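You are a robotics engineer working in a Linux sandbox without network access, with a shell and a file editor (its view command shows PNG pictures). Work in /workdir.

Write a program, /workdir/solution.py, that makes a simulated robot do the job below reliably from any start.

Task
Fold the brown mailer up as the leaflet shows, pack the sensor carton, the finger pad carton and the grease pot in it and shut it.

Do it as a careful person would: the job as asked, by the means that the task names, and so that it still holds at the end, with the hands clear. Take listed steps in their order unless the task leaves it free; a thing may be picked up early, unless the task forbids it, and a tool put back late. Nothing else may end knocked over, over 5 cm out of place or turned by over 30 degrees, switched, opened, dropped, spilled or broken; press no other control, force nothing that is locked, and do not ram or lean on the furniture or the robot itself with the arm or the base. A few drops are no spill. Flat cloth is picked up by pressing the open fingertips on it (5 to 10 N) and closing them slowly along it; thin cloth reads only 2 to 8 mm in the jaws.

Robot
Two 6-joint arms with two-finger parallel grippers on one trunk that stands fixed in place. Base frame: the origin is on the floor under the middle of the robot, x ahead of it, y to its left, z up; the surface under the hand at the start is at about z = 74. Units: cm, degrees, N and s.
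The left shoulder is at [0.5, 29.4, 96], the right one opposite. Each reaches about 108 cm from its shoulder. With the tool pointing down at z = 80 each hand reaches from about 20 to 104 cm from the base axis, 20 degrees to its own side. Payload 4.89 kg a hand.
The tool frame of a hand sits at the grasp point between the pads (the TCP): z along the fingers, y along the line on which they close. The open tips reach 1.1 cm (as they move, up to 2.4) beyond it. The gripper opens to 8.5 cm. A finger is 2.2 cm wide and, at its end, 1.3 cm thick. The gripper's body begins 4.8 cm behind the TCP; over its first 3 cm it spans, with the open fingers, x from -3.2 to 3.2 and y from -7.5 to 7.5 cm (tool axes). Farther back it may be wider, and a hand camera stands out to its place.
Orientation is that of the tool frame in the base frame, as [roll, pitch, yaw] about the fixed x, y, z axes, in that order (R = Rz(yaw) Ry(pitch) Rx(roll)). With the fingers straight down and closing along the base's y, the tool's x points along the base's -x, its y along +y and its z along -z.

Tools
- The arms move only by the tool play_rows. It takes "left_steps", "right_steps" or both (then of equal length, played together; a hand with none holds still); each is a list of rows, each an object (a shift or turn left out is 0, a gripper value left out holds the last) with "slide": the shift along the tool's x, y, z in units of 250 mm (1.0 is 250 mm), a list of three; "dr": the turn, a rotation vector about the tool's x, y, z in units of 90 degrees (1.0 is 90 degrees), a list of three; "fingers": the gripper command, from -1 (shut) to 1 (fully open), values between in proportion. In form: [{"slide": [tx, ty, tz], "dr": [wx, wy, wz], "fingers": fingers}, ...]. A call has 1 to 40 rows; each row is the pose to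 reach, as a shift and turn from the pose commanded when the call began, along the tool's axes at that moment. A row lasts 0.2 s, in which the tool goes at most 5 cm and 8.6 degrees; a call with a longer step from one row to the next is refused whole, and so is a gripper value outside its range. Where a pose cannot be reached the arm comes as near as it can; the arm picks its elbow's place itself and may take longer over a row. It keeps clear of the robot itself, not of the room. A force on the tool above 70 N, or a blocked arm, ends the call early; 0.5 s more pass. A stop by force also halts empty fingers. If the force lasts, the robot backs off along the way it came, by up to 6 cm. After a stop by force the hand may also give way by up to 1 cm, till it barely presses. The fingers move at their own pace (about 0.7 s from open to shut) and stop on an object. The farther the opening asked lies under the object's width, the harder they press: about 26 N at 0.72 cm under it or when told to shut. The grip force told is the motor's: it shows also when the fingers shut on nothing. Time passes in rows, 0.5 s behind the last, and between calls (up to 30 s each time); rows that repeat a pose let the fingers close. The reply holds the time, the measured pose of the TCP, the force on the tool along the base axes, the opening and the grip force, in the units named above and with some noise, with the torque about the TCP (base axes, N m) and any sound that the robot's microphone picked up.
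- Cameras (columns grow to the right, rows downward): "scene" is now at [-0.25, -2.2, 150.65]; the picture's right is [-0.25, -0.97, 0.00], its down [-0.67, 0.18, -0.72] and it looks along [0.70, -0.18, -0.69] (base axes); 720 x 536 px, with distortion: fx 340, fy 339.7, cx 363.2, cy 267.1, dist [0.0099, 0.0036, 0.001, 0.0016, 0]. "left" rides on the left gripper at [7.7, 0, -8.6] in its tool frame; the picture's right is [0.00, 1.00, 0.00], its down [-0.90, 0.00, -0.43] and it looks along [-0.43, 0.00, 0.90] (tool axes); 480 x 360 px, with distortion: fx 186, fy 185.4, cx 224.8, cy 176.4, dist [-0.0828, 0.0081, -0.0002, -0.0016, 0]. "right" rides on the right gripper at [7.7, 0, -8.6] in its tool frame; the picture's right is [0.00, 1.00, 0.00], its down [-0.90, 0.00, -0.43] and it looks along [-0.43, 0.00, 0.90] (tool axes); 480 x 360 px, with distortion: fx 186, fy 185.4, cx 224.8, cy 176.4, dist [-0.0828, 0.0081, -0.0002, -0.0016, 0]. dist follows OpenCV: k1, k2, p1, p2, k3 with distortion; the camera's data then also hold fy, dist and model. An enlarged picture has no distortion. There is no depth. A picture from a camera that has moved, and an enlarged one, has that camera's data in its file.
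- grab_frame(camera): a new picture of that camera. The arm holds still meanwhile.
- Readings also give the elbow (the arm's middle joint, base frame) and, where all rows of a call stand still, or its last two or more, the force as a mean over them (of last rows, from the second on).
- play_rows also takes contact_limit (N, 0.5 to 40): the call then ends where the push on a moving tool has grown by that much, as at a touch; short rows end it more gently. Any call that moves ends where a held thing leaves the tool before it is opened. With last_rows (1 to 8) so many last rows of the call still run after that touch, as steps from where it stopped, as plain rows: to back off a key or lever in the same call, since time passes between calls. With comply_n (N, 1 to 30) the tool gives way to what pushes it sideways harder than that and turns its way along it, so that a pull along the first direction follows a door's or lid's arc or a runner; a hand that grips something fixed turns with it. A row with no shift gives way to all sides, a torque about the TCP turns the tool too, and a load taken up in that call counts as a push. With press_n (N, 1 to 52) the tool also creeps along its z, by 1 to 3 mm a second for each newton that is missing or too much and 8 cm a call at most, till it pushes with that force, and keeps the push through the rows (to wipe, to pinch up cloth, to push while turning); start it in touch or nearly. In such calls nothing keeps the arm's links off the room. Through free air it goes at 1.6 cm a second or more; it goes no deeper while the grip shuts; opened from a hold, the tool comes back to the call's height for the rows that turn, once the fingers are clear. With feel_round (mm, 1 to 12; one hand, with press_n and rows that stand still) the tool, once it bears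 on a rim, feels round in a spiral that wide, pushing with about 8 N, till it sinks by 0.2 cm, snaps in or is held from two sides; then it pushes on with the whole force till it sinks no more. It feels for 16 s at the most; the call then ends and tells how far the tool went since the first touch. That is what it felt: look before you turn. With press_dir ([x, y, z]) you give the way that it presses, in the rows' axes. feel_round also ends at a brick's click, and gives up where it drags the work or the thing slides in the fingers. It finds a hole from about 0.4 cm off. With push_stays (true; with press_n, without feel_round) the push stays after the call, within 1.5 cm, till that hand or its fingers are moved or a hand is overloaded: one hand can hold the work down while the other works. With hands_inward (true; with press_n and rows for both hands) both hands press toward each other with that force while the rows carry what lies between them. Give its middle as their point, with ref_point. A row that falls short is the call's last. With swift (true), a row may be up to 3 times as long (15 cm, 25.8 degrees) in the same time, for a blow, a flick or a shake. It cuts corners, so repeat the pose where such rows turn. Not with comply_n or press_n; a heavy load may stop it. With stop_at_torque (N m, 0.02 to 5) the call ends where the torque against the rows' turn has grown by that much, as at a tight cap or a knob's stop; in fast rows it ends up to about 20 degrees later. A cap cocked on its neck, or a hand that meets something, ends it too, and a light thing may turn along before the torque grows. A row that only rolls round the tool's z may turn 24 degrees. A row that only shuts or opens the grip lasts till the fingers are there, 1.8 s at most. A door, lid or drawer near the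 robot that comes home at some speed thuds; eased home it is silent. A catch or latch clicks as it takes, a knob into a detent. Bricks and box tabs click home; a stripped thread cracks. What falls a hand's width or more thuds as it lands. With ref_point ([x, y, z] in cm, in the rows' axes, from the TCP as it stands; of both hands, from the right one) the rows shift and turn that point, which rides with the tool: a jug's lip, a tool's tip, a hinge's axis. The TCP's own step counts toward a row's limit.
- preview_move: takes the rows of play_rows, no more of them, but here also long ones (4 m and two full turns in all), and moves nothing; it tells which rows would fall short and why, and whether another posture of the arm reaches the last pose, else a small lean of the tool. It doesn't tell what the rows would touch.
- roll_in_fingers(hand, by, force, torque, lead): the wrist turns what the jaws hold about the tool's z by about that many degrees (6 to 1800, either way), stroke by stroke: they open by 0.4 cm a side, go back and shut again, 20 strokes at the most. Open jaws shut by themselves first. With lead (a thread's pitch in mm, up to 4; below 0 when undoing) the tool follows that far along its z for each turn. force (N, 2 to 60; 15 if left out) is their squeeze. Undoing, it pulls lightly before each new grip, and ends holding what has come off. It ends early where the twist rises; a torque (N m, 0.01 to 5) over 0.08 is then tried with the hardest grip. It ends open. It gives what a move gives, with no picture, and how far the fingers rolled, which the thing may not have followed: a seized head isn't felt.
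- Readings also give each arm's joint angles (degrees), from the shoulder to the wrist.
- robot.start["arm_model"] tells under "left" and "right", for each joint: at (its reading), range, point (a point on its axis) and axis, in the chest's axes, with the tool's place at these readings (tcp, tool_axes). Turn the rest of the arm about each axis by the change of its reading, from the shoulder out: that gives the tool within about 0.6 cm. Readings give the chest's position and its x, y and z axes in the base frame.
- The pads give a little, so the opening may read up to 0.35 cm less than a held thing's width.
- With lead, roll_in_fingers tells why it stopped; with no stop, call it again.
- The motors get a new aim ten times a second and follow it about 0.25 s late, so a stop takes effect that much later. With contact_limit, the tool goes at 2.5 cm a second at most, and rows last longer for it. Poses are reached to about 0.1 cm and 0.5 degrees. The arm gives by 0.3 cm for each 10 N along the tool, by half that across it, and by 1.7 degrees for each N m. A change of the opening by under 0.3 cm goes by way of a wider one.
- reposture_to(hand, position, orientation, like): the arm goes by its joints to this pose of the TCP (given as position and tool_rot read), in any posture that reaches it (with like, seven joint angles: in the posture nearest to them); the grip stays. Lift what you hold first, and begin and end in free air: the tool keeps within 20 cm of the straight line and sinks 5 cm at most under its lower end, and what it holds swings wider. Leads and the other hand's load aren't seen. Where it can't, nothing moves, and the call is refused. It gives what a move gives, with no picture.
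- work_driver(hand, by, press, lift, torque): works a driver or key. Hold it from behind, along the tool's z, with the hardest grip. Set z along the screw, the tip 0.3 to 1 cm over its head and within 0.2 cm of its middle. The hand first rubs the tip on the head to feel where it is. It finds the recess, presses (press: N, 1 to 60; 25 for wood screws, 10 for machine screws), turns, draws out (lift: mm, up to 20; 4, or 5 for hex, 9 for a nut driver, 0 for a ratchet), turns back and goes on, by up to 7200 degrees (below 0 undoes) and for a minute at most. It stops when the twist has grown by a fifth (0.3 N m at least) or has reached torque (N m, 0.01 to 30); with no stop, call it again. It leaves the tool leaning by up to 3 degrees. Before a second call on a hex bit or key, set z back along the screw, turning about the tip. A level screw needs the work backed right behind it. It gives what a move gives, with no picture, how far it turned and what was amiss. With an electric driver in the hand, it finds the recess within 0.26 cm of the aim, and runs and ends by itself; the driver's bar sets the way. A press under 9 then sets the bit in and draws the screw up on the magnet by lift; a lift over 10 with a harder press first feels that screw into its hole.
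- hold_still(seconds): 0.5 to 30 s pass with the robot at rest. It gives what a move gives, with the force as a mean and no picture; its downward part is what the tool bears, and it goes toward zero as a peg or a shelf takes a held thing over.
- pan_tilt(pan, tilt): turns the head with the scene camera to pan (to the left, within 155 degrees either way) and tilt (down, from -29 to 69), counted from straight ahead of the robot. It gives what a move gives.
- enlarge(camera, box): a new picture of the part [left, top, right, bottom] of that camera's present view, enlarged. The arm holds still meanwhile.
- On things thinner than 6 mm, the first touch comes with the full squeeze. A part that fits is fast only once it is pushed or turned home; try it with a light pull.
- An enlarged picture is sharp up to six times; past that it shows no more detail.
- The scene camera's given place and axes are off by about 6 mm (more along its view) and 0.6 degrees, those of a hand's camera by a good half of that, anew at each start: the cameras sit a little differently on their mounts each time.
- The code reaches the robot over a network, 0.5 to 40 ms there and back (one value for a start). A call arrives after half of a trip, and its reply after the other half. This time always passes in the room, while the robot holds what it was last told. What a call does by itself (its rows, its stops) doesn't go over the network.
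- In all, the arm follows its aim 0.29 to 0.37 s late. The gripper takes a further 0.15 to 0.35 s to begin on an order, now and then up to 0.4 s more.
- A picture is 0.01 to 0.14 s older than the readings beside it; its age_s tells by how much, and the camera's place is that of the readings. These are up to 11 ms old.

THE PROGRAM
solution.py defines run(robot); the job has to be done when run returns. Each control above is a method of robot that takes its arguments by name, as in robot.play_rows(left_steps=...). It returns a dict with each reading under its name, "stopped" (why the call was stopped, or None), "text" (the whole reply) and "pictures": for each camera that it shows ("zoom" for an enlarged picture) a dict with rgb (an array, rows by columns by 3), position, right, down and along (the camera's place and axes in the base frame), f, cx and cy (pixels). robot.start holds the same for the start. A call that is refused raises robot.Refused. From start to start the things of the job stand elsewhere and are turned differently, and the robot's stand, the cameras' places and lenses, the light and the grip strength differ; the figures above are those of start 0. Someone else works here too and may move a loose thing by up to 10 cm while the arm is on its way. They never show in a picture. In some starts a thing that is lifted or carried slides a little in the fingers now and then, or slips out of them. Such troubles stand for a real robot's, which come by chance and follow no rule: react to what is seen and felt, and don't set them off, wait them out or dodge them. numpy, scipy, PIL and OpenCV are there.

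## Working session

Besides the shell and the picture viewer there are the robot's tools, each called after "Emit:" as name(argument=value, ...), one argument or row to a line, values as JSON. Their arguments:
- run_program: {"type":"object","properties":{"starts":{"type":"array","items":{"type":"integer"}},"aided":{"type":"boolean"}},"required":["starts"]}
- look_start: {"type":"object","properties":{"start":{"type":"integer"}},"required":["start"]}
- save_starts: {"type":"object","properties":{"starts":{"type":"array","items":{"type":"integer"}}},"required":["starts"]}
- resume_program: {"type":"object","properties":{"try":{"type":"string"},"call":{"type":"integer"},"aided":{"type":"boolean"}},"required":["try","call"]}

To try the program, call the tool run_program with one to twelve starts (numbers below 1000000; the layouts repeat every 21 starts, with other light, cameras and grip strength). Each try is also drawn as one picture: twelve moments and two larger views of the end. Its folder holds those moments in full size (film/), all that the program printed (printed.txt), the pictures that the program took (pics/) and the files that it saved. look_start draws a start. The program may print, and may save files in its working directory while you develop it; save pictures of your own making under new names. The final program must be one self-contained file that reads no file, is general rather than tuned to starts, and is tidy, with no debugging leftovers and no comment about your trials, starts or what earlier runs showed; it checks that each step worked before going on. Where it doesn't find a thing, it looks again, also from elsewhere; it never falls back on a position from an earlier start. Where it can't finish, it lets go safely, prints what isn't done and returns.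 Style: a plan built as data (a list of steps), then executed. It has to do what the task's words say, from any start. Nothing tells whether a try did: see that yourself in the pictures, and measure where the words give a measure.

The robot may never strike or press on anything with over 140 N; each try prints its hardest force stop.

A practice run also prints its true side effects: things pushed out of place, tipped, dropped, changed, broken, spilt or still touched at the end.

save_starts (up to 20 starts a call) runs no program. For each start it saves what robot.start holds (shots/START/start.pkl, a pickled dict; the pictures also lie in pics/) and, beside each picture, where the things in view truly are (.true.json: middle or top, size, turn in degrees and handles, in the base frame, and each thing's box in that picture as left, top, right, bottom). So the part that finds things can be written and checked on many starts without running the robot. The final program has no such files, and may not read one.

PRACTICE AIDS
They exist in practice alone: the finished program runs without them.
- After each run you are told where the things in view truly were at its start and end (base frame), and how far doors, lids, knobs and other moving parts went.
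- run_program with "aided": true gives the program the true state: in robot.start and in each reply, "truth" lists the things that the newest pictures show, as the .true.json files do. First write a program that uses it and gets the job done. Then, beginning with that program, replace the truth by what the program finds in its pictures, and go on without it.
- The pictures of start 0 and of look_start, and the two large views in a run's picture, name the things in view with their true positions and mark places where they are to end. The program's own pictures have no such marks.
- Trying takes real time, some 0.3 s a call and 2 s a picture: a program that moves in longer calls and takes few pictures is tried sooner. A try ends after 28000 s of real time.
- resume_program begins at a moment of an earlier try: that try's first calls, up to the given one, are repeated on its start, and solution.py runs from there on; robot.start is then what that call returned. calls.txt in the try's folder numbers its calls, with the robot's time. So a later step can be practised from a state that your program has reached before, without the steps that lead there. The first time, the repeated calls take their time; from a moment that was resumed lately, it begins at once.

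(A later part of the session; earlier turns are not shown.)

```bash
cd /workdir; cat src/c_eyes.py src/d_rig.py
```

```text
# ------------------------------------------------------------------------------------------------------------ seeing

CELL = .5
GRID = np.stack(np.meshgrid(np.arange(10, 135, CELL), np.arange(-110, 110, CELL), indexing='ij'), -1)


def on_grid(values, points):
    """Reads a map of the table's plane at points."""
    index = (np.asarray(points)[..., :2] - GRID[0, 0]) / CELL
    return ndimage.map_coordinates(values, np.moveaxis(index, -1, 0), order=1, mode='nearest')


def sample(image, pixels):
    pixels = np.clip(pixels, -9, 9999).astype(np.float32)
    return cv2.remap(image, pixels[..., 0], pixels[..., 1], cv2.INTER_LINEAR, borderMode=cv2.BORDER_CONSTANT)


def painted(shape, polygons):
    mask = np.zeros(shape[:2], np.uint8)
    for polygon in polygons:
        cv2.fillPoly(mask, [np.round(np.clip(polygon, -9999, 9999) * 8).astype(np.int32)], 1, shift=3)
    return mask.astype(np.float32)


def slopes_of(image):
    smooth = cv2.GaussianBlur(image, (0, 0), 1.)
    return np.array([cv2.Sobel(smooth, cv2.CV_32F, *order) / 8 for order in ((1, 0), (0, 1))])


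class View:
    """A picture with its camera's place. The mount is that camera's error: a shift and a turn along its own axes."""

    def __init__(self, camera, picture, mount, balls):
        self.camera, self.mount, self.lens = camera, mount, picture
        self.position = np.array(picture['position'], float)
        self.axes = np.column_stack([picture['right'], picture['down'], picture['along']])
        self.logs = np.log(cv2.GaussianBlur(np.asarray(picture['rgb'], np.float32), (0, 0), .8) + 10)
        self.tone = self.logs @ np.float32([1, .3, -1])
        self.slopes = slopes_of(self.logs[..., 1])
        self.clear = np.pad(np.ones(np.subtract(self.tone.shape, 4), np.float32), 2)
        centres = (balls[:, :3] - self.position) @ self.axes
        for centre, radius in zip(centres, balls[:, 3] * 1.2):
            if centre[2] > radius * 1.2:
                across = unit(np.cross(centre, (0, 1, 0)))
                rim = [centre + radius * (across * cos(a) + np.cross(unit(centre), across) * sin(a))
                       for a in range(0, 360, 30)]
                self.clear *= 1 - painted(self.clear.shape, [self.pixels(np.array(rim))])

    def pixels(self, rays):
        x, y = (np.clip(rays[..., i] / np.maximum(rays[..., 2], .1), -1.9, 1.9) for i in (0, 1))
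        lens = self.lens
        if lens.get('dist') is not None:
            k1, k2, p1, p2, k3 = lens['dist']
            r2 = x * x + y * y
            gain = 1 + r2 * (k1 + r2 * (k2 + r2 * k3))
            x, y = (x * gain + 2 * p1 * x * y + p2 * (r2 + 2 * x * x),
                    y * gain + 2 * p2 * x * y + p1 * (r2 + 2 * y * y))
        return np.stack([lens['cx'] + lens['f'] * x, lens['cy'] + lens.get('fy', lens['f']) * y], -1) - .5

    def project(self, points, mount=None):
        mount = self.mount if mount is None else mount
        return self.pixels(((points - self.position) @ self.axes - mount[:3]) @ cv2.Rodrigues(np.radians(mount[3:]))[0])

    def scale(self, points):
        """Pixels to a cm at the points."""
        return self.lens['f'] / np.maximum((points - self.position) @ self.axes[:, 2], 1.)

    def plane(self, height):
        """The pixels of the grid's points on a level plane."""
        return self.project(np.dstack([GRID, np.full(GRID.shape[:2], height)]))

    def silhouette(self, faces):
        """Those of the faces' outline points that lie on the visible silhouette, and their outward normals."""
        outlines = [self.project(face) for face in faces]
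        mask, pixels = painted(self.tone.shape, outlines), np.vstack(outlines)
        ahead = np.vstack([np.roll(outline, -1, 0) - outline for outline in outlines])
        behind = np.vstack([outline - np.roll(outline, 1, 0) for outline in outlines])
        lengths = np.linalg.norm(ahead, axis=1) + 1e-6
        normals = ahead[:, ::-1] * (1, -1) / lengths[:, None]
        straight = (ahead * behind).sum(1) > .9 * lengths * np.linalg.norm(behind, axis=1)
        steps = np.maximum(.12 * self.scale(np.vstack(faces)), 1.3)[:, None, None] * np.array([-3, -1, 1, 3])[:, None]
        probes = pixels[:, None] + normals[:, None] * steps
        inward = sample(mask, probes) @ [1, 1, -1, -1]
        keep = straight & (abs(inward) > 1.6) & (sample(self.clear, probes).min(1) > .5)
        return np.flatnonzero(keep), (normals * np.sign(inward)[:, None])[keep]

    def unhidden(self, points, faces):
        """Whether each of the points lies behind none of the faces."""
        rays, pixels, free = points - self.position, self.project(points)[None], np.ones(len(points), bool)
        for face in faces:
            normal = np.linalg.svd(face - face[0], full_matrices=False)[2][2]
            beyond = (points - face[0]) @ normal / (rays @ normal + 1e-9) * np.linalg.norm(rays, axis=1)
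            free &= (beyond < .4) | (sample(painted(self.tone.shape, [self.project(face)]), pixels)[0] < .5)
        return free

    def edges(self, image, points, normals, reach):
        """The pixels where an image falls off along the normals within reach of the points, and how steeply."""
        if not len(points):
            return np.zeros((0, 2)), np.zeros(0)
        pixels, step = self.project(points), np.maximum(self.scale(points) * max(.05, reach / 25), .5)
        offsets = np.arange(-31, 32) * step[:, None]
        probes = pixels[:, None] + normals[:, None] * offsets[..., None]
        falls = -ndimage.gaussian_filter1d(sample(image, probes), 2., order=1, axis=1) * 5
        falls *= ndimage.minimum_filter1d(sample(self.clear, probes), 7, axis=1) > .99
        nearness = np.exp(-.5 * (offsets / (self.scale(points) * reach)[:, None]) ** 2)
        peaks = (falls >= np.roll(falls, 1, 1)) & (falls >= np.roll(falls, -1, 1))
        rows, best = np.arange(len(points)), np.argmax((np.tanh(falls / .25) * nearness * peaks)[:, 1:-1], 1) + 1
        before, peak, after = (falls[rows, best + k] for k in (-1, 0, 1))
        fine = np.clip((after - before) / (2 * (2 * peak - before - after) + 1e-6), -.5, .5)
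        return pixels + normals * (offsets[rows, best] + fine * step)[:, None], np.maximum(peak, 0)


def fit_outline(views, images, model, guess, spread, reaches=(1.5, 1., .6, .4, .3, .3)):
    """Fits a model's values, each known to within a spread, so that its silhouette lies on the images' edges.

    The model turns values into faces and the cameras' mounts. Gives the values and the part of the silhouette found.
    """
    guess, spread = np.append(guess, .05), np.append(spread, .05)
    values, support = guess.copy(), 0.
    for reach in reaches:
        faces, mounts = model(values[:-1])
        points, matches = np.vstack(faces), []
        for view, image in zip(views, images):
            view.mount = mounts.get(view.camera, view.mount)
            index, normals = view.silhouette(faces)
            matches.append((view, index, normals, *view.edges(image, points[index], normals, reach)))

        def misses(trial):
            outlines, trial_mounts = model(trial[:-1])
            dots = np.vstack(outlines)
            return np.concatenate([((found - seen.project(dots[which], trial_mounts.get(seen.camera))) * out).sum(1)
                                   / seen.scale(dots[which]) - trial[-1] for seen, which, out, found, _ in matches])

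        strength = np.clip(np.concatenate([match[-1] for match in matches]) / .06 - .3, 0, 1)
        if len(strength) < 12:
            return guess[:-1], 0.
        miss = misses(values)
        slopes = np.column_stack([(misses(values + nudge) - miss) * 100 for nudge in np.diag(spread / 100)])
        change = np.zeros(len(values))
        for _ in range(6):
            weights = strength / (1 + ((miss + slopes @ change) / (reach * .6)) ** 2) ** 2 / (reach * .6) ** 2
            normal = slopes.T @ (slopes * weights[:, None]) + np.eye(len(values))
            change = -np.linalg.solve(normal, slopes.T @ (weights * miss) + (values - guess) / spread)
        values += change * spread
        support = np.mean(strength * (abs(miss + slopes @ change) < .25))
    return values[:-1], support


def search_mailer(views, folds, centre, radius, spin):
    """Searches the table's plane for the mailer's silhouette, within a distance and a turn of a frame."""
    field = 0
    for view in views:
        pixels = view.plane(centre.z)
        slopes = slopes_of(sample(view.tone, pixels)) * cv2.erode(sample(view.clear, pixels), np.ones((5, 5)))
        field = field + slopes / (np.hypot(*slopes) + .03)
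    eye = views[0].position - centre.origin
    allowed = np.linalg.norm(GRID - centre[:2], axis=2) < radius
    faces, best = mailer_faces(folds), (-np.inf, None)
    for yaw in centre.yaw + np.arange(-spin, spin + 1, 4):
        turned = [face @ turn(UP, yaw).T for face in faces]
        shadows = [eye + (face - eye) * (eye[2] / (eye[2] - face[:, 2:])) for face in turned]
        kernels = slopes_of(painted((161, 161), [shadow[:, 1::-1] / CELL + 80 for shadow in shadows]))
        scores = sum(cv2.filter2D(part, -1, kernel) for part, kernel in zip(field, kernels)) * allowed
        if scores.max() > best[0]:
            best = (scores.max(), Frame(*GRID[np.unravel_index(scores.argmax(), scores.shape)], centre.z, yaw))
    return best[1]


def fit_mailer(views, frame, folds, loose=(), **options):
    """Refines the mailer's frame and the angles of its loose creases; also gives the part of its silhouette found."""
    def unpack(values):
        return Frame(*values[:2], frame.z, values[2]), {**folds, **dict(zip(loose, values[3:]))}

    def model(values):
        trial, angles = unpack(values)
        return [trial.point(face) for face in mailer_faces(angles)], {}

    guess = [frame.x, frame.y, frame.yaw, *(folds.get(name, 0.) for name in loose)]
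    values, support = fit_outline(views, [view.tone for view in views], model, guess, [2, 2, 5] + [8] * len(loose),
                                  **options)
    return *unpack(values), support


def crease_evidence(view, frame, folds, crease, angle):
    """How well a view's lines bear out the panels that hang on a crease, were it at an angle; below 0 they don't."""
    faces, swung = ([frame.point(face) for face in mailer_faces({**folds, crease: angle + more})] for more in (0, 10))
    points = np.vstack(faces)
    swing = np.linalg.norm(np.vstack(swung) - points, axis=1)
    own = (swing > .15) & (KDTree(points[swing < 1e-6]).query(points)[0] > .45)
    if not own.any():
        return 0.
    along = np.vstack([view.project(np.roll(face, -1, 0)) - view.project(np.roll(face, 1, 0)) for face in faces])[own]
    points, lengths = points[own], np.linalg.norm(along, axis=1) + 1e-6
    normals, scale = along[:, ::-1] * (1, -1) / lengths[:, None], view.scale(points)
    probes = view.project(points)[:, None] + normals[:, None] * np.outer(scale, np.linspace(-.25, .25, 5))[..., None]
    across = sum(sample(slopes, probes) * normals[:, [i]] for i, slopes in enumerate(view.slopes))
    weights = lengths / scale * (sample(view.clear, probes).min(1) > .5) * view.unhidden(points, faces)
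    return weights @ (np.tanh(abs(across).max(1) * scale / .3) - .4) / math.sqrt(weights.sum() + 4)


def footprint(frame, folds):
    """The map of the table's plane under the mailer."""
    return painted(GRID.shape, [((frame.point(face)[:, :2] - GRID[0, 0]) / CELL)[:, ::-1]
                                for face in mailer_faces(folds)]) > 0


def distance_to(cells):
    return ndimage.distance_transform_edt(~cells) * CELL


def against_table(view, bare, height):
    """A view's red, blue and brightness, as logarithms relative to the cells of the map where the table is bare."""
    pixels = view.plane(height)
    seen = bare & (sample(view.clear, pixels) > .99)
    logs = view.logs - np.median(sample(view.logs, pixels)[seen] if seen.sum() > 100 else view.logs.reshape(-1, 3), 0)
    return logs[..., 0] - logs[..., 1], logs[..., 2] - logs[..., 1], logs[..., 1]


def near_sides(votes, frame):
    """The map of what lies behind those two edges of the table that face the robot."""
    steps = np.arange(-75, 75.)
    square, best = np.stack(np.meshgrid(steps, steps, [0], indexing='ij'), -1)[:, :, 0], (-np.inf, None)
    for yaw in heading(frame) - np.arange(0, 90, 1.):
        corner = frame._replace(yaw=yaw)
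        sums = np.pad(on_grid(votes, corner.point(square)).cumsum(0).cumsum(1), ((1, 0), (1, 0)))
        far, left = 90, 90
        for _ in range(2):
            inner = sums[far, left] - sums[:75, [left]] - sums[far, :75] + sums[:75, :75]
            near, right = np.unravel_index(inner.argmax(), inner.shape)
            outer = sums[76:, 76:] - sums[near, 76:] - sums[76:, [right]] + sums[near, right]
            far, left = np.add(np.unravel_index(outer.argmax(), outer.shape), 76)
        if outer.max() > best[0]:
            best = (outer.max(), Frame(*corner.point([near - 75.5, right - 75.5, 0]), yaw))
    return (((GRID - best[1][:2]) @ best[1].axes[:2, :2]) > 0).all(2)


def map_table(views, frame):
    """Maps the free part of the table top, the place of the flat blank included."""
    beside = distance_to(footprint(frame, {}))
    votes = 0
    for view in views:
        pixels = view.plane(frame.z)
        red, blue, light = (sample(image, pixels) for image in against_table(view, abs(beside - 4) < 2, frame.z))
        seen = sample(view.clear, pixels) > .99
        plain = ((abs(cv2.GaussianBlur(red - blue, (0, 0), 1.)) < .09) & (light > -.55) & (light < .25)
                 & (ndimage.gaussian_gradient_magnitude(light, 1.) < .03))
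        labels = ndimage.label(ndimage.binary_opening(plain & seen, np.ones((4, 4))) | (beside < 3))[0]
        joined = (labels == labels[beside == 0].max()) & (plain | (beside < 2))
        votes = votes + np.where(ndimage.binary_dilation(joined, iterations=2), 1., np.where(plain, -.4, -1.)) * seen
    top = ((votes > 0) | (beside < 2)) & near_sides(np.clip(votes, -1, 1), frame)
    labels = ndimage.label(ndimage.binary_closing(top, np.ones((3, 3))))[0]
    return labels == labels[beside == 0].max()


def item_images(view, item, bare, height):
    """How much each pixel has an item's colour, and guesses at its whole body, whose top may be pale with glare."""
    red, blue, light = against_table(view, bare, height)
    bright = np.clip(light / .2 - .6, 0, 1)
    strength = {'red': red - .05 + np.minimum(blue + .08, 0), 'blue': (blue - red) * .9,
                'yellow': (-blue - 1.7 * abs(red)) * (1.6 + 2.6 * bright)}[item.colour]
    colour = np.clip(strength / .25 - .3, 0, 1) * view.clear
    pale = bright * np.clip(1.7 - (red - blue) / .06, 0, 1) * view.clear
    bodies = [colour if item.round else np.minimum(colour + pale, 1)]
    if item.colour == 'yellow':
        beige = np.clip((red - blue) / .05 - .9, 0, 1) * np.clip((-blue - 1.4 * abs(red)) / .02, 0, 1) * view.clear
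        bodies.append(np.minimum(bodies[0] + beige, 1))
    return colour, [np.maximum(body, ndimage.binary_fill_holes(body > .5)) for body in bodies]


def find_item(view, item, bare, height, region):
    """Looks for an item in a region of the map; gives how well it fits, from 0 to 1, and its frame."""
    colour, bodies = item_images(view, item, bare, height)
    blobs = cv2.GaussianBlur(sample(colour, view.plane(height + item.height / 2)), (0, 0), 1.8 / CELL)
    peaks = (blobs == ndimage.maximum_filter(blobs, 9)) & (blobs > .04) & region
    faces, found = item.faces(), (0., None)
    corners = np.array([face[0] for face in faces[1:]])
    corners = np.vstack([corners, corners + UP * item.height])
    steps = np.arange(-9, 9.1, .2)

    def model(values):
        return [Frame(*values[:2], height, values[2]).point(face) for face in faces], {}

    for (x, y), body in itertools.product(GRID[peaks][np.argsort(-blobs[peaks])[:6]], bodies):
        centre = np.array([x, y, height + item.height / 2])
        pixel, scale = view.project(centre), view.scale(centre)
        window = pixel + np.stack(np.meshgrid(steps, steps), -1) * scale
        shows, clear, tinted = (sample(image, window) > .5 for image in (body, view.clear, colour))
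        shows = ndimage.binary_closing(shows, np.ones((4, 4))) & (ndimage.distance_transform_edt(~tinted) < 17)
        labels = ndimage.label(shows)[0]
        blob = np.isin(labels, labels[30:61, 30:61][tinted[30:61, 30:61]]) & (labels > 0)
        weights = np.where(clear, 1., .3) * np.where(tinted, 1.5, np.where(blob, .6, 1.))

        def match(frame):
            """The overlap of the blob with the item's silhouette."""
            hull = cv2.convexHull(((view.project(frame.point(corners)) - pixel) / scale * 5 + 45).astype(np.float32))
            inside = painted(blob.shape, [hull[:, 0]]) > 0
            return weights[inside & blob].sum() / weights[inside | blob].sum()

        best = Frame(x, y, height, 0.)
        for step in (1.2, .6, .3):
            trials = itertools.product((-step, 0, step), (-step, 0, step), range(0, 1 if item.round else 180, 15))
            best = max((Frame(best.x + dx, best.y + dy, height, yaw) for dx, dy, yaw in trials), key=match)
        values, _ = fit_outline([view], [body], model, [best.x, best.y, best.yaw], [1, 1, 15], (.6, .4, .3))
        refined = Frame(*values[:2], height, values[2])
        best = refined if match(refined) > match(best) - .05 else best
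        found = max(found, (match(best), best), key=lambda each: each[0])
    return found


# ------------------------------------------------------------------------------------------------------------ moving

def stepped(start, poses, speed=4.5, spin=8.):
    """The rows from a start through the poses, with at most speed cm and spin degrees from one to the next."""
    rows = []
    for pose in poses:
        count = max(np.linalg.norm(pose.p - start.p) / speed, np.linalg.norm(rotation_between(start.R, pose.R)) / spin)
        count = max(1, math.ceil(count - 1e-6))
        rows += [start.toward(pose, (k + 1) / count) for k in range(count)]
        start = pose
    return rows


def within_reach(side, pose, room=1.):
    """A pose drawn in toward the arm's base, or pushed out from it, as far as the arm demands."""
    inward = unit((arm_base(side) - pose.p) * (1, 1, 0))
    for _ in range(3):
        arm = posture(side, pose)
        pose = pose.shifted(inward * 1.1 * (max(0., 1. - arm.spare) - max(0., room - arm.room)))
    return pose


def lifted(side, pose, height):
    return within_reach(side, pose.raised(height))


def crossing(side, start, goal):
    """The waypoints from one pose to another that keep the wrist off the body and its roll inside its range."""
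    middle = start.toward(goal, .5)
    unwound = middle._replace(R=attitude(arm_base(side) - middle.p))
    ways = [[goal]] + [[within_reach(side, via, 6.), goal] for via in (middle, unwound)]
    return next((way for way in ways if reachable(side, stepped(start, way), 0.)), ways[-1])


class Rig:
    """The robot's two arms and its cameras, in the base frame."""

    def __init__(self, robot):
        self.robot, self.reading = robot, robot.start
        self.aims = {side: self.pose(side) for side in NAMES}
        self.lenses = dict(robot.start['pictures'])
        self.lens_poses = dict(self.aims)
        self.mounts = {camera: np.zeros(6) for camera in self.lenses}
        self.clicks = 0

    def pose(self, side):
        name = NAMES[side]
        R = Rotation.from_euler('xyz', self.reading[f'{name}_tool_rot'], degrees=True).as_matrix()
        return Pose(np.array(self.reading[f'{name}_position'], float), R, min(self.reading[f'{name}_opening'], 8.5))

    def force(self, side):
        return np.array(self.reading[f'{NAMES[side]}_wrist_force'], float)

    def call(self, tool, **arguments):
        try:
            reply = getattr(self.robot, tool)(**arguments)
        except self.robot.Refused as refusal:
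            raise Trouble(f'{tool} was refused: {refusal}') from refusal
        if 'left_position' in reply:
            self.reading = reply
        self.clicks += reply['text'].count('click')
        noted(self, tool, reply)  #D
        return reply

    def sync(self, side):
        """Takes the hand's measured pose as the one that the next rows start from."""
        self.aims[side] = self.pose(side)._replace(opening=self.aims[side].opening)

    def is_safe(self, paths):
        """Whether the arms can follow the paths without meeting each other."""
        poses = dict(self.aims)
        for k in range(max(map(len, paths.values()))):
            poses.update({side: path[k] for side, path in paths.items() if k < len(path)})
            if gap(*(arm_balls(side, pose) for side, pose in poses.items())) < -.8:
                return False
        return all(reachable(side, path, 0.) for side, path in paths.items())

    def row(self, side, pose, with_fingers):
        aim = self.aims[side]
        row = {'slide': ((pose.p - aim.p) @ aim.R / 25).tolist(), 'dr': (rotation_between(aim.R, pose.R) / 90).tolist()}
        return dict(row, fingers=float(np.clip(pose.opening / 4.25 - 1, -1, 1))) if with_fingers else row

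    def play(self, paths, carrying=False, **options):
        """Plays each hand's rows; gives the reason if they were stopped.

        What slides between the fingers stops a call as a lost load does, so the rows go on unless a load is gone.
        """
        if not self.is_safe(paths):
            unsafe(self, paths)  #D
            raise Trouble('the arms cannot take that way')
        resumed = 0
        while any(paths.values()):
            length = min(max(map(len, paths.values())), 40)
            batch = {side: (path + [(path or [self.aims[side]])[-1]] * length)[:length] for side, path in paths.items()}
            steps = {f'{NAMES[side]}_steps': [self.row(side, pose, not options) for pose in rows]
                     for side, rows in batch.items()}
            reply = self.call('play_rows', **steps, **options)
            stopped = reply['stopped'] or ('a pose was out of reach' if 'out of reach' in reply['text'] else None)
            for side, rows in batch.items():
                self.aims[side] = rows[-1]
                if stopped or 'press_n' in options:
                    self.sync(side)
            slid = re.search(r'row (\d+).*left the tool', stopped or '')
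            if stopped and (not slid or resumed > 5 or carrying and not all(map(self.has_load, paths))):
                return stopped
            paths = {side: path[int(slid[1]) - 1 if slid else length:] for side, path in paths.items()}
            if slid:
                paths = {side: stepped(self.aims[side], path[:1], 1.5) + path[1:] for side, path in paths.items()}
                resumed += 1
        return None

    def move(self, side, poses, speed=4.5, spin=8., hold=0, **options):
        rows = stepped(self.aims[side], poses, speed, spin)
        return self.play({side: rows + rows[-1:] * hold}, **options)

    def route(self, side, goal, height):
        """The three legs of a way that goes up to a height, across, and down to a goal."""
        start = self.aims[side]
        up, over = lifted(side, start, height), lifted(side, goal, height)
        return stepped(start, [up]), stepped(up, crossing(side, up, over)), stepped(over, [goal], 3.5) + [goal] * 2

    def travel(self, goals, height):
        """Takes hands through free air to their goals: together if they can, else in turn."""
        legs = {side: self.route(side, goal, height) for side, goal in goals.items()}
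        lengths = np.max([list(map(len, route)) for route in legs.values()], 0)
        paths = {side: [row for leg, length in zip(route, lengths) for row in leg + leg[-1:] * (length - len(leg))]
                 for side, route in legs.items()}
        if len(goals) > 1 and not self.is_safe(paths):
            for side in sorted(goals, key=lambda each: not self.is_safe({each: paths[each]})):
                self.travel({side: goals[side]}, height)
        elif stopped := self.play(paths):
            raise Trouble(stopped)
        for side in goals:
            self.sync(side)

    def wait(self, seconds):
        self.call('hold_still', seconds=seconds)

    def touch(self, side, depth=3., force=3.):
        """Lowers a hand till it touches something."""
        if not self.move(side, [self.aims[side].shifted(-UP * depth)], .15, contact_limit=force):
            raise Trouble('there was nothing under the fingers')

    def pressing(self, side, force):
        """The options of a call in which a hand presses straight down."""
        return {'press_n': force, 'press_dir': (-UP @ self.aims[side].R).tolist()}

    def is_pressing(self, side):
        return self.force(side)[2] > 8

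    def is_gripping(self, side):
        return self.reading[f'{NAMES[side]}_finger_force'] > 3 and self.pose(side).opening > .1

    def has_load(self, side):
        return self.pose(side).opening > 2.5

    def press(self, side, force, preload):
        """Leaves a hand that touches the card pressing on it, with no sideways push but the preload."""
        options = dict(self.pressing(side, force), push_stays=True)
        inward = unit((arm_base(side) - self.aims[side].p) * (1, 1, 0))
        self.move(side, [self.aims[side].shifted(inward * .2 * (not self.is_pressing(side)))], .06, hold=4, **options)
        sideways = (self.force(side) - preload) * (1, 1, 0)
        if np.linalg.norm(sideways) > 3:
            self.move(side, [self.aims[side].shifted(sideways / 40)], .06, hold=2, **options)
        if self.force(side)[2] < force / 2:
            raise Trouble('the hand does not hold the mailer down')

    def let_go(self, side):
        """Lifts a hand that presses on something."""
        self.move(side, [self.aims[side].shifted(UP * 3.6)], .6, hold=2)
        self.sync(side)

    def view(self, camera, picture):
        balls = np.vstack([arm_balls(side, self.pose(side)) for side in NAMES])
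        seen(self, camera, picture, balls)  #D
        return View(camera, picture, self.mounts[camera], balls)

    def grab(self, camera):
        self.lenses[camera] = self.call('grab_frame', camera=camera)['pictures'][camera]
        self.lens_poses.update({side: self.pose(side) for side, name in NAMES.items() if name == camera})
        return self.view(camera, self.lenses[camera])

    def face(self, point):
        """Turns the head toward a point and takes a picture."""
        offset = np.subtract(point[:3], self.lenses['scene']['position'])
        self.call('pan_tilt', pan=heading(offset), tilt=min(heading((math.hypot(*offset[:2]), -offset[2])), 69.))
        return self.grab('scene')

    def zoom(self, camera, points):
        """An enlarged picture of the part of a camera's view that holds the points."""
        lens = self.lenses[camera]
        for side, name in NAMES.items():
            if name == camera:
                then, now = self.lens_poses[side], self.pose(side)
                points = then.p + (points - now.p) @ now.R @ then.R.T
        pixels = View(camera, lens, self.mounts[camera], np.zeros((0, 4))).project(points)
        whole = np.array(lens['rgb'].shape[1::-1])
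        half = whole / 2 * np.clip((np.ptp(pixels, axis=0) / whole).max(), 1 / 6, 1)
        centre = np.clip((pixels.min(0) + pixels.max(0)) / 2, half, whole - half)
        box = [int(edge) for edge in (*(centre - half), *(centre + half))]
        return self.view(camera, self.call('enlarge', camera=camera, box=box)['pictures']['zoom'])
```

```bash
cd /workdir; cat src/e_plans.py; sed -n 1,330p src/f_job.py
```

```text
# ---------------------------------------------------------------------------------------------------------- planning

def shortfall(values, wanted):
    return np.maximum(wanted - np.asarray(values), 0)


def depth_in(cells):
    """How deep each cell lies inside the marked ones; below 0 outside."""
    return distance_to(~cells) - distance_to(cells)


class Table:
    """The free part of the table top, what stands on it, and where the items were last seen."""

    def __init__(self, top, items):
        self.items = items
        self.bare = top
        for frame in items.values():
            top = top | (np.linalg.norm(GRID - frame[:2], axis=2) < 6.5) & (self.hull(self.bare) > 0)
        top = ndimage.binary_closing(top, np.ones((5, 5)))
        self.room = depth_in(top)
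        self.inside = self.hull(top)
        self.clearance = depth_in(top | (self.inside < 3))

    @staticmethod
    def hull(cells):
        return depth_in(painted(cells.shape, [cv2.convexHull(cv2.findNonZero(cells.astype(np.uint8)))[:, 0]]) > 0)

    def headroom(self, balls, height):
        """The least gap between balls and what stands on the table, taken to rise steeply from its foot."""
        above = np.maximum(balls[:, 2] - balls[:, 3] - height - 5, 0)
        return (on_grid(self.clearance, balls) - balls[:, 3] + above * .5).min()


def near_side(frame):
    return 1 if frame.y < 15 else -1


def choose_work_frame(table, frame):
    """The place where the blank lies on free table, facing the robot, and both hands reach all round it."""
    near = near_side(frame)
    stretches = [(side, pose) for side in NAMES for pose in (
        ear_sweep(side, 1)[0], ear_sweep(side, 1)[1], ear_sweep(side, -1)[0], astride_wall(side, 11, 45, 4.5, 9),
        outer_pad(side, np.array([side * 20.6, -2.5, 9]), 5, 5.), behind_wing(side, 0), on_lid(side))]
    stretches += [(near, pushing(np.array([near, 26, 12.]), (0, 1, 0), attitude(FRONT)))]
    crouches = [behind_ear(near, -1, angle) for angle in (0, 30, 60, 90)] + [
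        behind_ear(near, 1, 10), astride_wall(near, 3.4, 45, 4.5, 9),
        pushing(np.array([2.6 * near, -11.2, 0]), (0, -1, 0), attitude(FRONT))]
    footing = np.array([(u, v, 0) for u, v in ((-14, -5), (14, -5), (-20, -2.5), (20, -2.5), (2.6 * near, -11))])
    elbow_room = np.array([(u, 28.5, 0) for u in (-3, 0, 3)] + [(u, v, 0) for u in (-24, 24) for v in (-4, 2)])
    nearest = np.array([(2.6 * near, -11, 0), (20 * near, -2.5, 0)])
    choices = []
    for x, y, slant in itertools.product(np.arange(46, 72, 1.), np.arange(10, 35, 1.), (10, 15, 20, 25)):
        trial = Frame(x, -near * y, frame.z, -90 - near * slant)
        cramped = shortfall(np.linalg.norm((trial.point(nearest) - arm_base(near))[:, :2], axis=1).min(), 40.)
        cost = (.7 * shortfall(on_grid(table.room, trial.point(BLANK)).min(), 2.)
                + 3 * shortfall(on_grid(table.room, trial.point(footing)).min(), 2.)
                + 2 * shortfall(on_grid(table.clearance, trial.point(np.vstack([BLANK, elbow_room]))).min(), 3.)
                + .6 * cramped + .15 * abs(slant - 15) + .3 * shortfall(26, y) + .02 * math.dist(trial[:2], frame[:2]))
        choices.append((cost, trial))
    best = (np.inf, None)
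    for cost, trial in sorted(choices):
        if cost > best[0]:
            break
        spare = min(posture(side, trial.place(pose)).spare for side, pose in stretches)
        room = min(posture(near, trial.place(pose)).room for pose in crouches)
        cost += shortfall(spare, 5.) + 5 * shortfall(spare, 2.) + shortfall(room, 2.) + 20 * shortfall(room, .5)
        best = min(best, (cost, trial))
    return best[1]


def slide_path(start, pivot, spin, goal):
    """The blank's frames as its middle is slid to a pivot, it is turned there, and it is slid on to a goal."""
    middle = np.array([0, 4.5, 0])
    first, last = start.point(middle)[:2], goal.point(middle)[:2]
    stages = np.array([[*first, 0], [*pivot, 0], [*pivot, spin], [*last, spin]])
    rows = np.vstack([np.linspace(a, b, 2 + int(np.linalg.norm((b - a) / (3, 3, 10))))[1:]
                      for a, b in zip(stages, stages[1:])])
    middles = [Frame(x, y, start.z, start.yaw + turned) for x, y, turned in rows]
    return [Frame(*each.point(-middle), each.yaw) for each in middles]


def choose_slide(table, start, goal):
    """The best way to slide the blank to a goal: its frames, the hand, and that hand's pose on the blank."""
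    spin = wrap(goal.yaw - start.yaw)
    spins = [spin] if abs(spin) < 130 else [spin, spin - math.copysign(360, spin)]
    centre = (start.point([0, 4.5, 0]) + goal.point([0, 4.5, 0]))[:2] / 2
    choices = []
    for dx, dy, spin in itertools.product(np.arange(-16, 17, 2.), np.arange(-16, 17, 2.), spins):
        path = slide_path(start, centre + (dx, dy), spin, goal)
        points = np.array([frame.point(BLANK[::3]) for frame in path])
        brushes = [np.linalg.norm(points - frame.origin, axis=2).min() for frame in table.items.values()]
        cost = (shortfall(on_grid(table.clearance, points), 2.).max(1).sum()
                + .4 * shortfall(on_grid(table.room, points), .5).max(1).sum() + .1 * len(path)
                + .5 * np.minimum(shortfall(brushes, 6.), 3).sum())
        for end in NAMES:
            fingertips = [frame.point([[end * 11.7, -4.7, 0], [end * 11.7, 4.7, 0]]) for frame in path]
            choices.append((cost + 10 * shortfall(on_grid(table.room, fingertips).min(), 3.), end, path))
    for _, end, path in sorted(choices):
        grips = []
        for side, camera in itertools.product(NAMES, (1, -1)):
            pose = flap_holder(end, camera, 0., 11.7)._replace(opening=8.2)
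            poses = [start.place(pose.raised(14))] + [frame.place(pose) for frame in path]
            if reachable(side, poses, 1.5):
                grips.append((min(posture(side, each).spare for each in poses[::3]), side, pose))
        if grips:
            return path, *max(grips, key=lambda grip: grip[0])[1:]
    raise Trouble('no hand can slide the blank to where it can be folded')


def choose_grasp(item, frame, table, obstacles, upright=False):
    """The hand and pose that take an item with the least lean, clear of the table and of obstacles (balls).

    An upright grasp is square to the item's width, as packing needs it.
    """
    if item.round:
        grips = [(0, turned, item.width, 0) for turned in range(0, 360, 20)]
    elif upright:
        grips = [(0, turned, item.width, 0) for turned in (0, 180)]
    else:
        grips = [(abs(askew) + 12 * (width > item.width) + 20 * short, turned + askew, width, short)
                 for turned, width in zip(range(0, 360, 90), [item.width, item.length] * 2)
                 for askew in (0, -10, 10, -20, 20) for short in (0, (item.width + item.length - width) / 2 - .8)]
    choices = []
    for (cost, turned, width, short), side, lean in itertools.product(grips, NAMES, range(0, 1 if upright else 61, 10)):
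        camera, inward = frame.axes @ turn(UP, turned)[:, 1], arm_base(side) - frame.origin
        toward = camera * math.copysign(1, camera @ inward)
        point = frame.origin + toward * short + UP * ((.8 if item.round else .35) + 1.1 * sin(lean))
        pose = tip_at(point, attitude(camera, lean, toward), width)._replace(opening=min(width + 2.6, 8.5))
        choices.append((cost + lean * .7 + np.linalg.norm(inward) * .1 + 3 * (1 - camera @ unit(inward)), side, pose))
    best = (np.inf, None)
    for cost, side, wide in sorted(choices, key=lambda choice: choice[0]):
        if cost < best[0] and reachable(side, [wide.backed(10), wide, wide.shifted(UP * 4)], 1. if upright else .4):
            for pose in (wide, wide._replace(opening=wide.opening - 1.4)):
                balls = hand_balls(pose)
                body = balls[balls[:, 3] > 1.5]
                total = cost + 20 * shortfall(table.headroom(balls, frame.z), .5) + 8 * (pose is not wide)
                if (total < best[0] and (body[:, 2] - body[:, 3]).min() > frame.z + .3
                        and all(gap(arm_balls(side, pose.backed(back)), obstacles) > 0 for back in (0, 3, 6, 10))):
                    best = (total, (side, pose))
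    return best[1]


def choose_parking(item, table, side, taken):
    """A free spot near an item that a hand reaches upright, away from the taken cells and the other items."""
    room = np.minimum(np.minimum(table.room, table.inside - 1), distance_to(taken))
    for other, frame in table.items.items():
        if other != item:
            room = np.minimum(room, np.linalg.norm(GRID - frame[:2], axis=2) - 4)
    reach = np.linalg.norm(GRID - arm_base(side)[:2], axis=2)
    cost = (10 * shortfall(room, 6.5) + 10 * shortfall(87, reach) + 10 * shortfall(reach, 34)
            + 3 * shortfall(np.linalg.norm(GRID - home(-side).p[:2], axis=2), 35)
            + .3 * np.linalg.norm(GRID - table.items[item][:2], axis=2))
    return GRID[np.unravel_index(cost.argmin(), cost.shape)]


# ----------------------------------------------------------------------------------------------------------- the job

TRIES = 3
GOOD_FIT, FAIR_FIT = .68, .45
WHOLE_MAILER = np.array([(u, v, z) for u in (-23, 23) for v, z in ((-13, 0), (24, 0), (12, 18))], float)
LID_STANDING = {'back wall': 88, 'lid': -38, 'tuck flap': 20, 'left back ear': -41, 'right back ear': -41}


def cube(centre, half):
    return np.asarray(centre[:3]) + np.array(list(itertools.product((-half, half), (-half, half), (0, 3))))


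def is_inside(place):
    """Whether a point of the mailer's frame lies over its floor."""
    return abs(place[0]) < 8 and abs(place[1]) < 4.6


class Job:
    """What is known of the mailer and the items, and the steps that change it."""

    def __init__(self, robot):
        self.rig = Rig(robot)
        self.frame = self.goal = self.table = self.view = None
        self.near, self.folds, self.attempt = RIGHT, {}, 0
        self.grasps = {}

    # Moves in the mailer's frame

    def move(self, side, poses, speed=4.5, spin=8., hold=0):
        stopped = self.rig.move(side, [self.frame.place(pose) for pose in poses], speed, spin, hold)
        if stopped:
            raise Trouble(stopped)

    def travel(self, goals, height):
        self.rig.travel({side: self.frame.place(pose) for side, pose in goals.items()}, self.frame.z + height)

    def force(self, side):
        return self.rig.force(side) @ self.frame.axes

    def pinch(self, side, poses, speed=4.5, hold=3):
        """Moves through poses that shut the fingers on the card."""
        self.move(side, poses, speed, hold=hold)
        show(self, 'pinched')  #D
        if not self.rig.is_gripping(side):
            raise Trouble('the fingers missed the card')

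    def hold_down(self, side, pose, height, force=42., preload=(0, 0, 0)):
        """Leaves a hand pressing on the card, and makes sure that the mailer is still where it was."""
        if not self.rig.is_pressing(side):
            self.travel({side: pose.shifted(UP * 1.3)}, height)
            self.rig.touch(side)
        self.rig.press(side, force, self.frame.axes @ preload)
        if not (self.is_in_place(self.rig.grab(NAMES[side])) or self.is_in_place(self.picture('scene'))):
            raise Trouble('the mailer has been moved')

    def let_go(self):
        for side in NAMES:
            if self.rig.is_pressing(side):
                self.rig.let_go(side)

    def stand_back(self, height=9.):
        self.let_go()
        self.travel({side: aside(side) for side in NAMES}, height)

    def go_home(self, *sides):
        goals = {side: home(side) for side in sides}
        away = {side: goal for side, goal in goals.items() if np.linalg.norm(self.rig.aims[side].p - goal.p) > 1}
        if away:
            self.rig.travel(away, TABLE_HEIGHT + 22)

    def withdraw(self):
        """Puts a held item back, lets go of the card, and takes both hands up and away."""
        rig = self.rig
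        for side in NAMES:
            rig.sync(side)
            if side in self.grasps:
                grasp = self.grasps.pop(side)
                if np.linalg.norm(grasp.p - rig.aims[side].p) > 1:
                    rig.travel({side: grasp.shifted(UP * 2.8)}, TABLE_HEIGHT + 19)
                    rig.move(side, [grasp], .4, contact_limit=4.)
            if rig.is_gripping(side):
                rig.move(side, [rig.aims[side]._replace(opening=min(rig.pose(side).opening + 1.5, 8.5))], hold=4)
        for side in sorted(NAMES, key=rig.is_pressing):
            if rig.aims[side].tip[2] < TABLE_HEIGHT + 18:
                rig.move(side, [rig.aims[side].backed(5)], 1.)
        self.go_home(*NAMES)

    def recover(self, creases):
        """Gets ready for another go at a step: looks afresh at the mailer and at the step's creases."""
        self.withdraw()
        if self.table is None:
            return
        self.find_mailer()
        for crease in creases:
            evidence = self.evidence(crease)
            self.folds[crease] = max(evidence, key=evidence.get)
        self.find_mailer(list(creases))
        if all(abs(angle) < 15 for angle in self.folds.values()):
            self.arrange()
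        self.stand_back(20)

    # Looking

    def survey(self):
        """Finds the flat blank, the free part of the table and the items."""
        rig = self.rig
        views = [rig.view(camera, picture) for camera, picture in rig.lenses.items()]
        self.go_home(*NAMES)
        views += [rig.grab(name) for name in NAMES.values()]
        for bearing in (0, 40, -40, None):
            frame = search_mailer(views, {}, Frame(70, 0, TABLE_HEIGHT, 0), 120, 180)
            fits = [fit_mailer([view], frame, {}) for view in views]
            if max(fit[2] for fit in fits) > .8:
                break
            if bearing is None:
                raise Trouble('the flat mailer is nowhere to be seen')
            views.append(rig.face([70 * cos(bearing), 70 * sin(bearing), TABLE_HEIGHT]))
        self.frame = max(fits, key=lambda fit: fit[2])[0]
        self.near = near_side(self.frame)
        rig.face([64, (self.frame.y - 22 * self.near) / 2, self.frame.z])
        views.append(rig.zoom('scene', cube(self.frame, 36)))
        top = map_table(views, self.frame)
        bare, region = top & ~footprint(self.frame, {}), distance_to(top) < 6
        sightings = {item: max((find_item(view, item, bare, self.frame.z, region) for view in views),
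                               key=lambda sighting: sighting[0]) for item in ITEMS}
        self.table = Table(top, {item: frame for item, (fit, frame) in sightings.items() if fit > GOOD_FIT})
        for item in ITEMS:
            if item not in self.table.items:
                self.look_for(item)
                self.table = Table(top, self.table.items)
        self.goal = choose_work_frame(self.table, self.frame)
        note('survey', self.goal, [round(float(s[0]), 2) for s in sightings.values()])  #D
        show(self, 'survey')  #D

    def picture(self, camera):
        return self.rig.zoom(camera, self.frame.point(WHOLE_MAILER))

    def is_in_place(self, view):
        frame, _, support = fit_mailer([view], self.frame, self.folds, reaches=(.8, .5, .3))
        show(self, f'held {support:.2f} {math.dist(frame[:2], self.frame[:2]):.2f}')  #D
        return support > .45 and math.dist(frame[:2], self.frame[:2]) < 1.2

    def find_mailer(self, loose=(), camera='scene'):
        """Measures where the mailer is, and the angles of some creases; searches round about if it has been moved."""
        self.view = self.picture(camera)
        frame, folds, support = fit_mailer([self.view], self.frame, self.folds, loose)
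        for enough, radius, spin in ((.6, 14, 44), (.45, 40, 180)):
            if support < enough:
                wide = self.rig.zoom('scene', cube(self.frame, 22 + radius))
                start = search_mailer([wide], self.folds, self.frame, radius, spin)
                frame, folds, support = max(fit_mailer([wide], start, self.folds, loose), (frame, folds, support),
                                            key=lambda fit: fit[2])
        if support < .4:
            raise Trouble('the mailer does not look as it should')
        self.frame, self.folds = frame, folds
        show(self, f'found {support:.2f} ' + ' '.join(f'{folds[n]:.0f}' for n in loose))  #D

    def evidence(self, crease):
        """How well the last view of the mailer bears out each angle of a crease."""
        return {angle: crease_evidence(self.view, self.frame, self.folds, crease, angle)
                for angle in range(-50, 121, 5)}

    def expect(self, angles):
        """Checks by sight that creases stand at their angles."""
        self.folds.update(angles)
        self.find_mailer(list(angles))
        for crease, wanted in angles.items():
            evidence = self.evidence(crease)
            best = max(evidence, key=evidence.get)
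            score = max(evidence[angle] for angle in evidence if abs(angle - wanted) <= 18)
            note(f'   ex {crease} {max(evidence, key=evidence.get)} ' + '%.1f/%.1f' % tuple(max(s for a, s in evidence.items() if (abs(a - wanted) > 18) == far) for far in (False, True)))  #D
            if score < max(.7, evidence[best] - .7):
                self.folds[crease] = best
                raise Trouble(f'the {crease} is not seen where it should stand')

    def calibrate(self):
        """Works out how the cameras really sit, from several views of the flat blank."""
        near, views = self.near, []
        self.travel({-near: aside(-near).shifted([-near * 12, 0, 6])}, 20)
        for u, v, z, camera in ((2, 6, 22, (near, 0)), (12, 2, 14, FRONT), (4, 6, 22, (-near, -.2))):
            self.travel({near: tip_at([near * u, v, z], attitude(camera))}, 14)
            self.rig.wait(.5)
            views.append(self.rig.grab(NAMES[near]))
        self.stand_back()
        views += [self.rig.grab(NAMES[-near]), self.picture('scene')]
        cameras, faces = list(self.rig.mounts), mailer_faces({})

        def model(values):
            trial = Frame(*values[:2], self.frame.z, values[2])
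            return [trial.point(face) for face in faces], dict(zip(cameras, values[3:].reshape(-1, 6)))

        spread = np.concatenate([[2, 2, 5], *(np.full(6, .8 if camera == 'scene' else .4) for camera in cameras)])
        values, support = fit_outline(views, [view.tone for view in views], model,
                                      [self.frame.x, self.frame.y, self.frame.yaw, *np.zeros(18)], spread,
                                      (2., 1.5, 1., .6, .4, .3, .2, .2))
        if support < .7:
            raise Trouble('the views of the blank do not agree')
        self.frame, self.rig.mounts = Frame(*values[:2], self.frame.z, values[2]), model(values)[1]
        show(self, f'calibrated {support:.2f} {np.round(values[3:], 2)}')  #D

    def sight(self, item, camera, centre, radius):
        """Looks for an item round a place, and notes where it is if it is seen."""
        view = self.rig.zoom(camera, cube(centre, radius + 4))
        bare = self.table.bare & (self.table.room > 2) & (distance_to(footprint(self.frame, self.folds)) > 2)
        region = (np.linalg.norm(GRID - centre[:2], axis=2) < radius) & (self.table.inside > -3)
        fit, frame = find_item(view, item, bare, self.frame.z, region)
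        sighted(self, item, camera, fit, frame)  #D
        seen_well = fit > GOOD_FIT or fit > FAIR_FIT and is_inside(self.frame.local(frame.origin))
        if seen_well:
            self.table.items[item] = frame
        return seen_well

    def look_for(self, item):
        """Finds an item with the head's camera, or else with a hand's, from one place after another."""
        last = self.table.items.pop(item, None)
        self.go_home(*NAMES)
        if last and self.sight(item, 'scene', last, 15) or self.sight(item, 'scene', self.frame, 55):
            return
        spots = [self.frame.point([u, v, 0]) for u in (0, -30, 30, -52, 52) for v in (0, 22)]
        spots = [spot for spot in spots if on_grid(self.table.inside, [spot]) > -6]
        for spot in [last.origin, *spots] if last else spots:
            side = min(NAMES, key=lambda each: np.linalg.norm(spot - arm_base(each)))
            inward = unit((arm_base(side) - spot) * (1, 1, 0))
            pose = tip_at(spot + inward * 14 + UP * 26, attitude(inward, 20))
            if reachable(side, [pose]) and self.table.headroom(hand_balls(pose), self.frame.z) > 0:
                self.go_home(-side)
                self.rig.travel({side: pose}, self.frame.z + 26)
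                if self.sight(item, NAMES[side], spot, 24):
                    return
        raise Trouble(f'the {item.name} is nowhere to be seen')

    def locate(self, item, side):
        """Looks for an item with the camera of a hand that is over it, and then everywhere; gives if it was there."""
        there = self.sight(item, NAMES[side], self.where(item), 12)
        if not there:
            self.look_for(item)
        return there

    def where(self, item):
        if item not in self.table.items:
            self.look_for(item)
        return self.table.items[item]

    def place_of(self, item):
        return self.frame.local(self.where(item).origin)

    # Handling the items

    def obstacles(self, item=None, folds=None):
        """Balls that stand for the raised parts of the mailer and, if an item is named, for the other items."""
        card = np.vstack(mailer_faces(folds or self.folds))
        balls = [[*point, .1] for point in self.frame.point(card[card[:, 2] > 1])] + [[0, 0, 0, 0]]
        for other, place in self.table.items.items():
            if item not in (None, other):
                balls += [[*place.point([u * (other.width / 2 - 1.1), v * (other.length / 2 - 1.1), 1.1]), 1.2]
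                          for u in (-1, 1) for v in (-1, 0, 1)]
        return np.array(balls)

    def pick(self, item, upright=False):
        """Takes an item in the fingers; gives the hand, or None if no hand can take it."""
        rig, watching = self.rig, None
        for _ in range(4 * TRIES):
            grasp = choose_grasp(item, self.where(item), self.table, self.obstacles(item), upright)
            if grasp is None:
                return None
            side, pose = grasp
            above = pose.backed(10)
            if side != watching or np.linalg.norm(rig.aims[side].p - above.p) > 3:
                self.go_home(-side)
                rig.travel({side: above._replace(opening=8.5)}, self.frame.z + 19)
            else:
                rig.move(side, [above, pose.backed(3.2)], 3., hold=1)
                if not rig.move(side, [pose], .5, contact_limit=6.):
                    rig.move(side, [pose._replace(opening=0.)], hold=6)
                    show(self, f'gripped {rig.pose(side).opening:.2f}')  #D
                    if rig.pose(side).opening > item.width - .6:
                        self.grasps[side] = rig.aims[side]
                        return side
                rig.move(side, [rig.aims[side]._replace(opening=pose.opening)], hold=4)
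                rig.move(side, [above], 3., hold=2)
            watching = side if self.locate(item, side) else None
        raise Trouble(f'the {item.name} could not be gripped')

    def carry(self, side, item, poses):
        """Carries the held item through poses, sets it down at the last, and looks where it has ended up."""
        rig, frame = self.rig, self.table.items[item]
        poses = [pose._replace(opening=0.) for pose in poses]
        stopped = rig.move(side, [*poses[:-1], poses[-1].shifted(UP * 2.8)], 3.5, hold=1, carrying=True)
        if rig.has_load(side):
            if stopped:
                raise Trouble(stopped)
            rig.move(side, [poses[-1]], .4, hold=1, carrying=True, contact_limit=4.)
            show(self, f'set down {rig.pose(side).opening:.2f} {rig.aims[side].p[2] - poses[-1].p[2]:.2f}')  #D
        else:
            print(f'The {item.name} has slipped from the fingers.')
            note('SLIP', item.name)  #D
        del self.grasps[side]
        hand = rig.aims[side]._replace(opening=max(rig.pose(side).opening, item.width) + .8)
        rig.move(side, [hand], hold=5)
        clear, above = (lifted(side, hand, self.frame.z + height) for height in (8, 13))
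        rig.move(side, [clear, above._replace(opening=8.5)], 3., hold=3)
        self.table.items[item] = Frame(*hand.p[:2], frame.z, frame.yaw)
        self.locate(item, side)

    def clear_way(self, side, start, end, lift, detours=()):
        """A low way for a hand with an item that keeps clear of the mailer and of what else stands on the table."""
        card, ways = np.vstack([self.obstacles(), arm_balls(-side, self.rig.aims[-side])]), []
        for height, via in [(lift, [])] + [(lift, [pose]) for pose in detours] + [(12., []), (19., [])]:
            corners = [lifted(side, pose, pose.tip[2] + height) for pose in (start, *via, end)]
            way = corners[:1] + [pose for a, b in zip(corners, corners[1:]) for pose in crossing(side, a, b)]
            rows = stepped(start, way + [end], 3.)
            balls = [np.vstack([arm_balls(side, row), [*row.tip + UP * 2.6, 3.4]]) for row in rows]
            if reachable(side, rows, .2) and all(gap(each, card) > 0 for each in balls):
                headroom = min(self.table.headroom(each[-1:], self.frame.z) for each in balls[len(balls) // 4:])
                ways.append((min(headroom, 0.), way + [end]))
        return max(ways, key=lambda each: each[0])[1] if ways else None

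    def park(self, item, taken):
        """Sets an item down away from the taken cells, where an upright hand reaches it; gives if it got there."""
        side = self.pick(item)
        if side is None:
            raise Trouble(f'the {item.name} is out of reach')
        start, frame = self.rig.aims[side], self.table.items[item]
        spot = np.append(choose_parking(item, self.table, side, taken), frame.z)
        for spin in (0, 30, -30, 60, -60, 90, -90):
            R = turn(UP, spin)
            way = self.clear_way(side, start, Pose(spot + R @ (start.p - frame.origin), R @ start.R, 0.), 4.)
            if way:
                self.carry(side, item, way)
```

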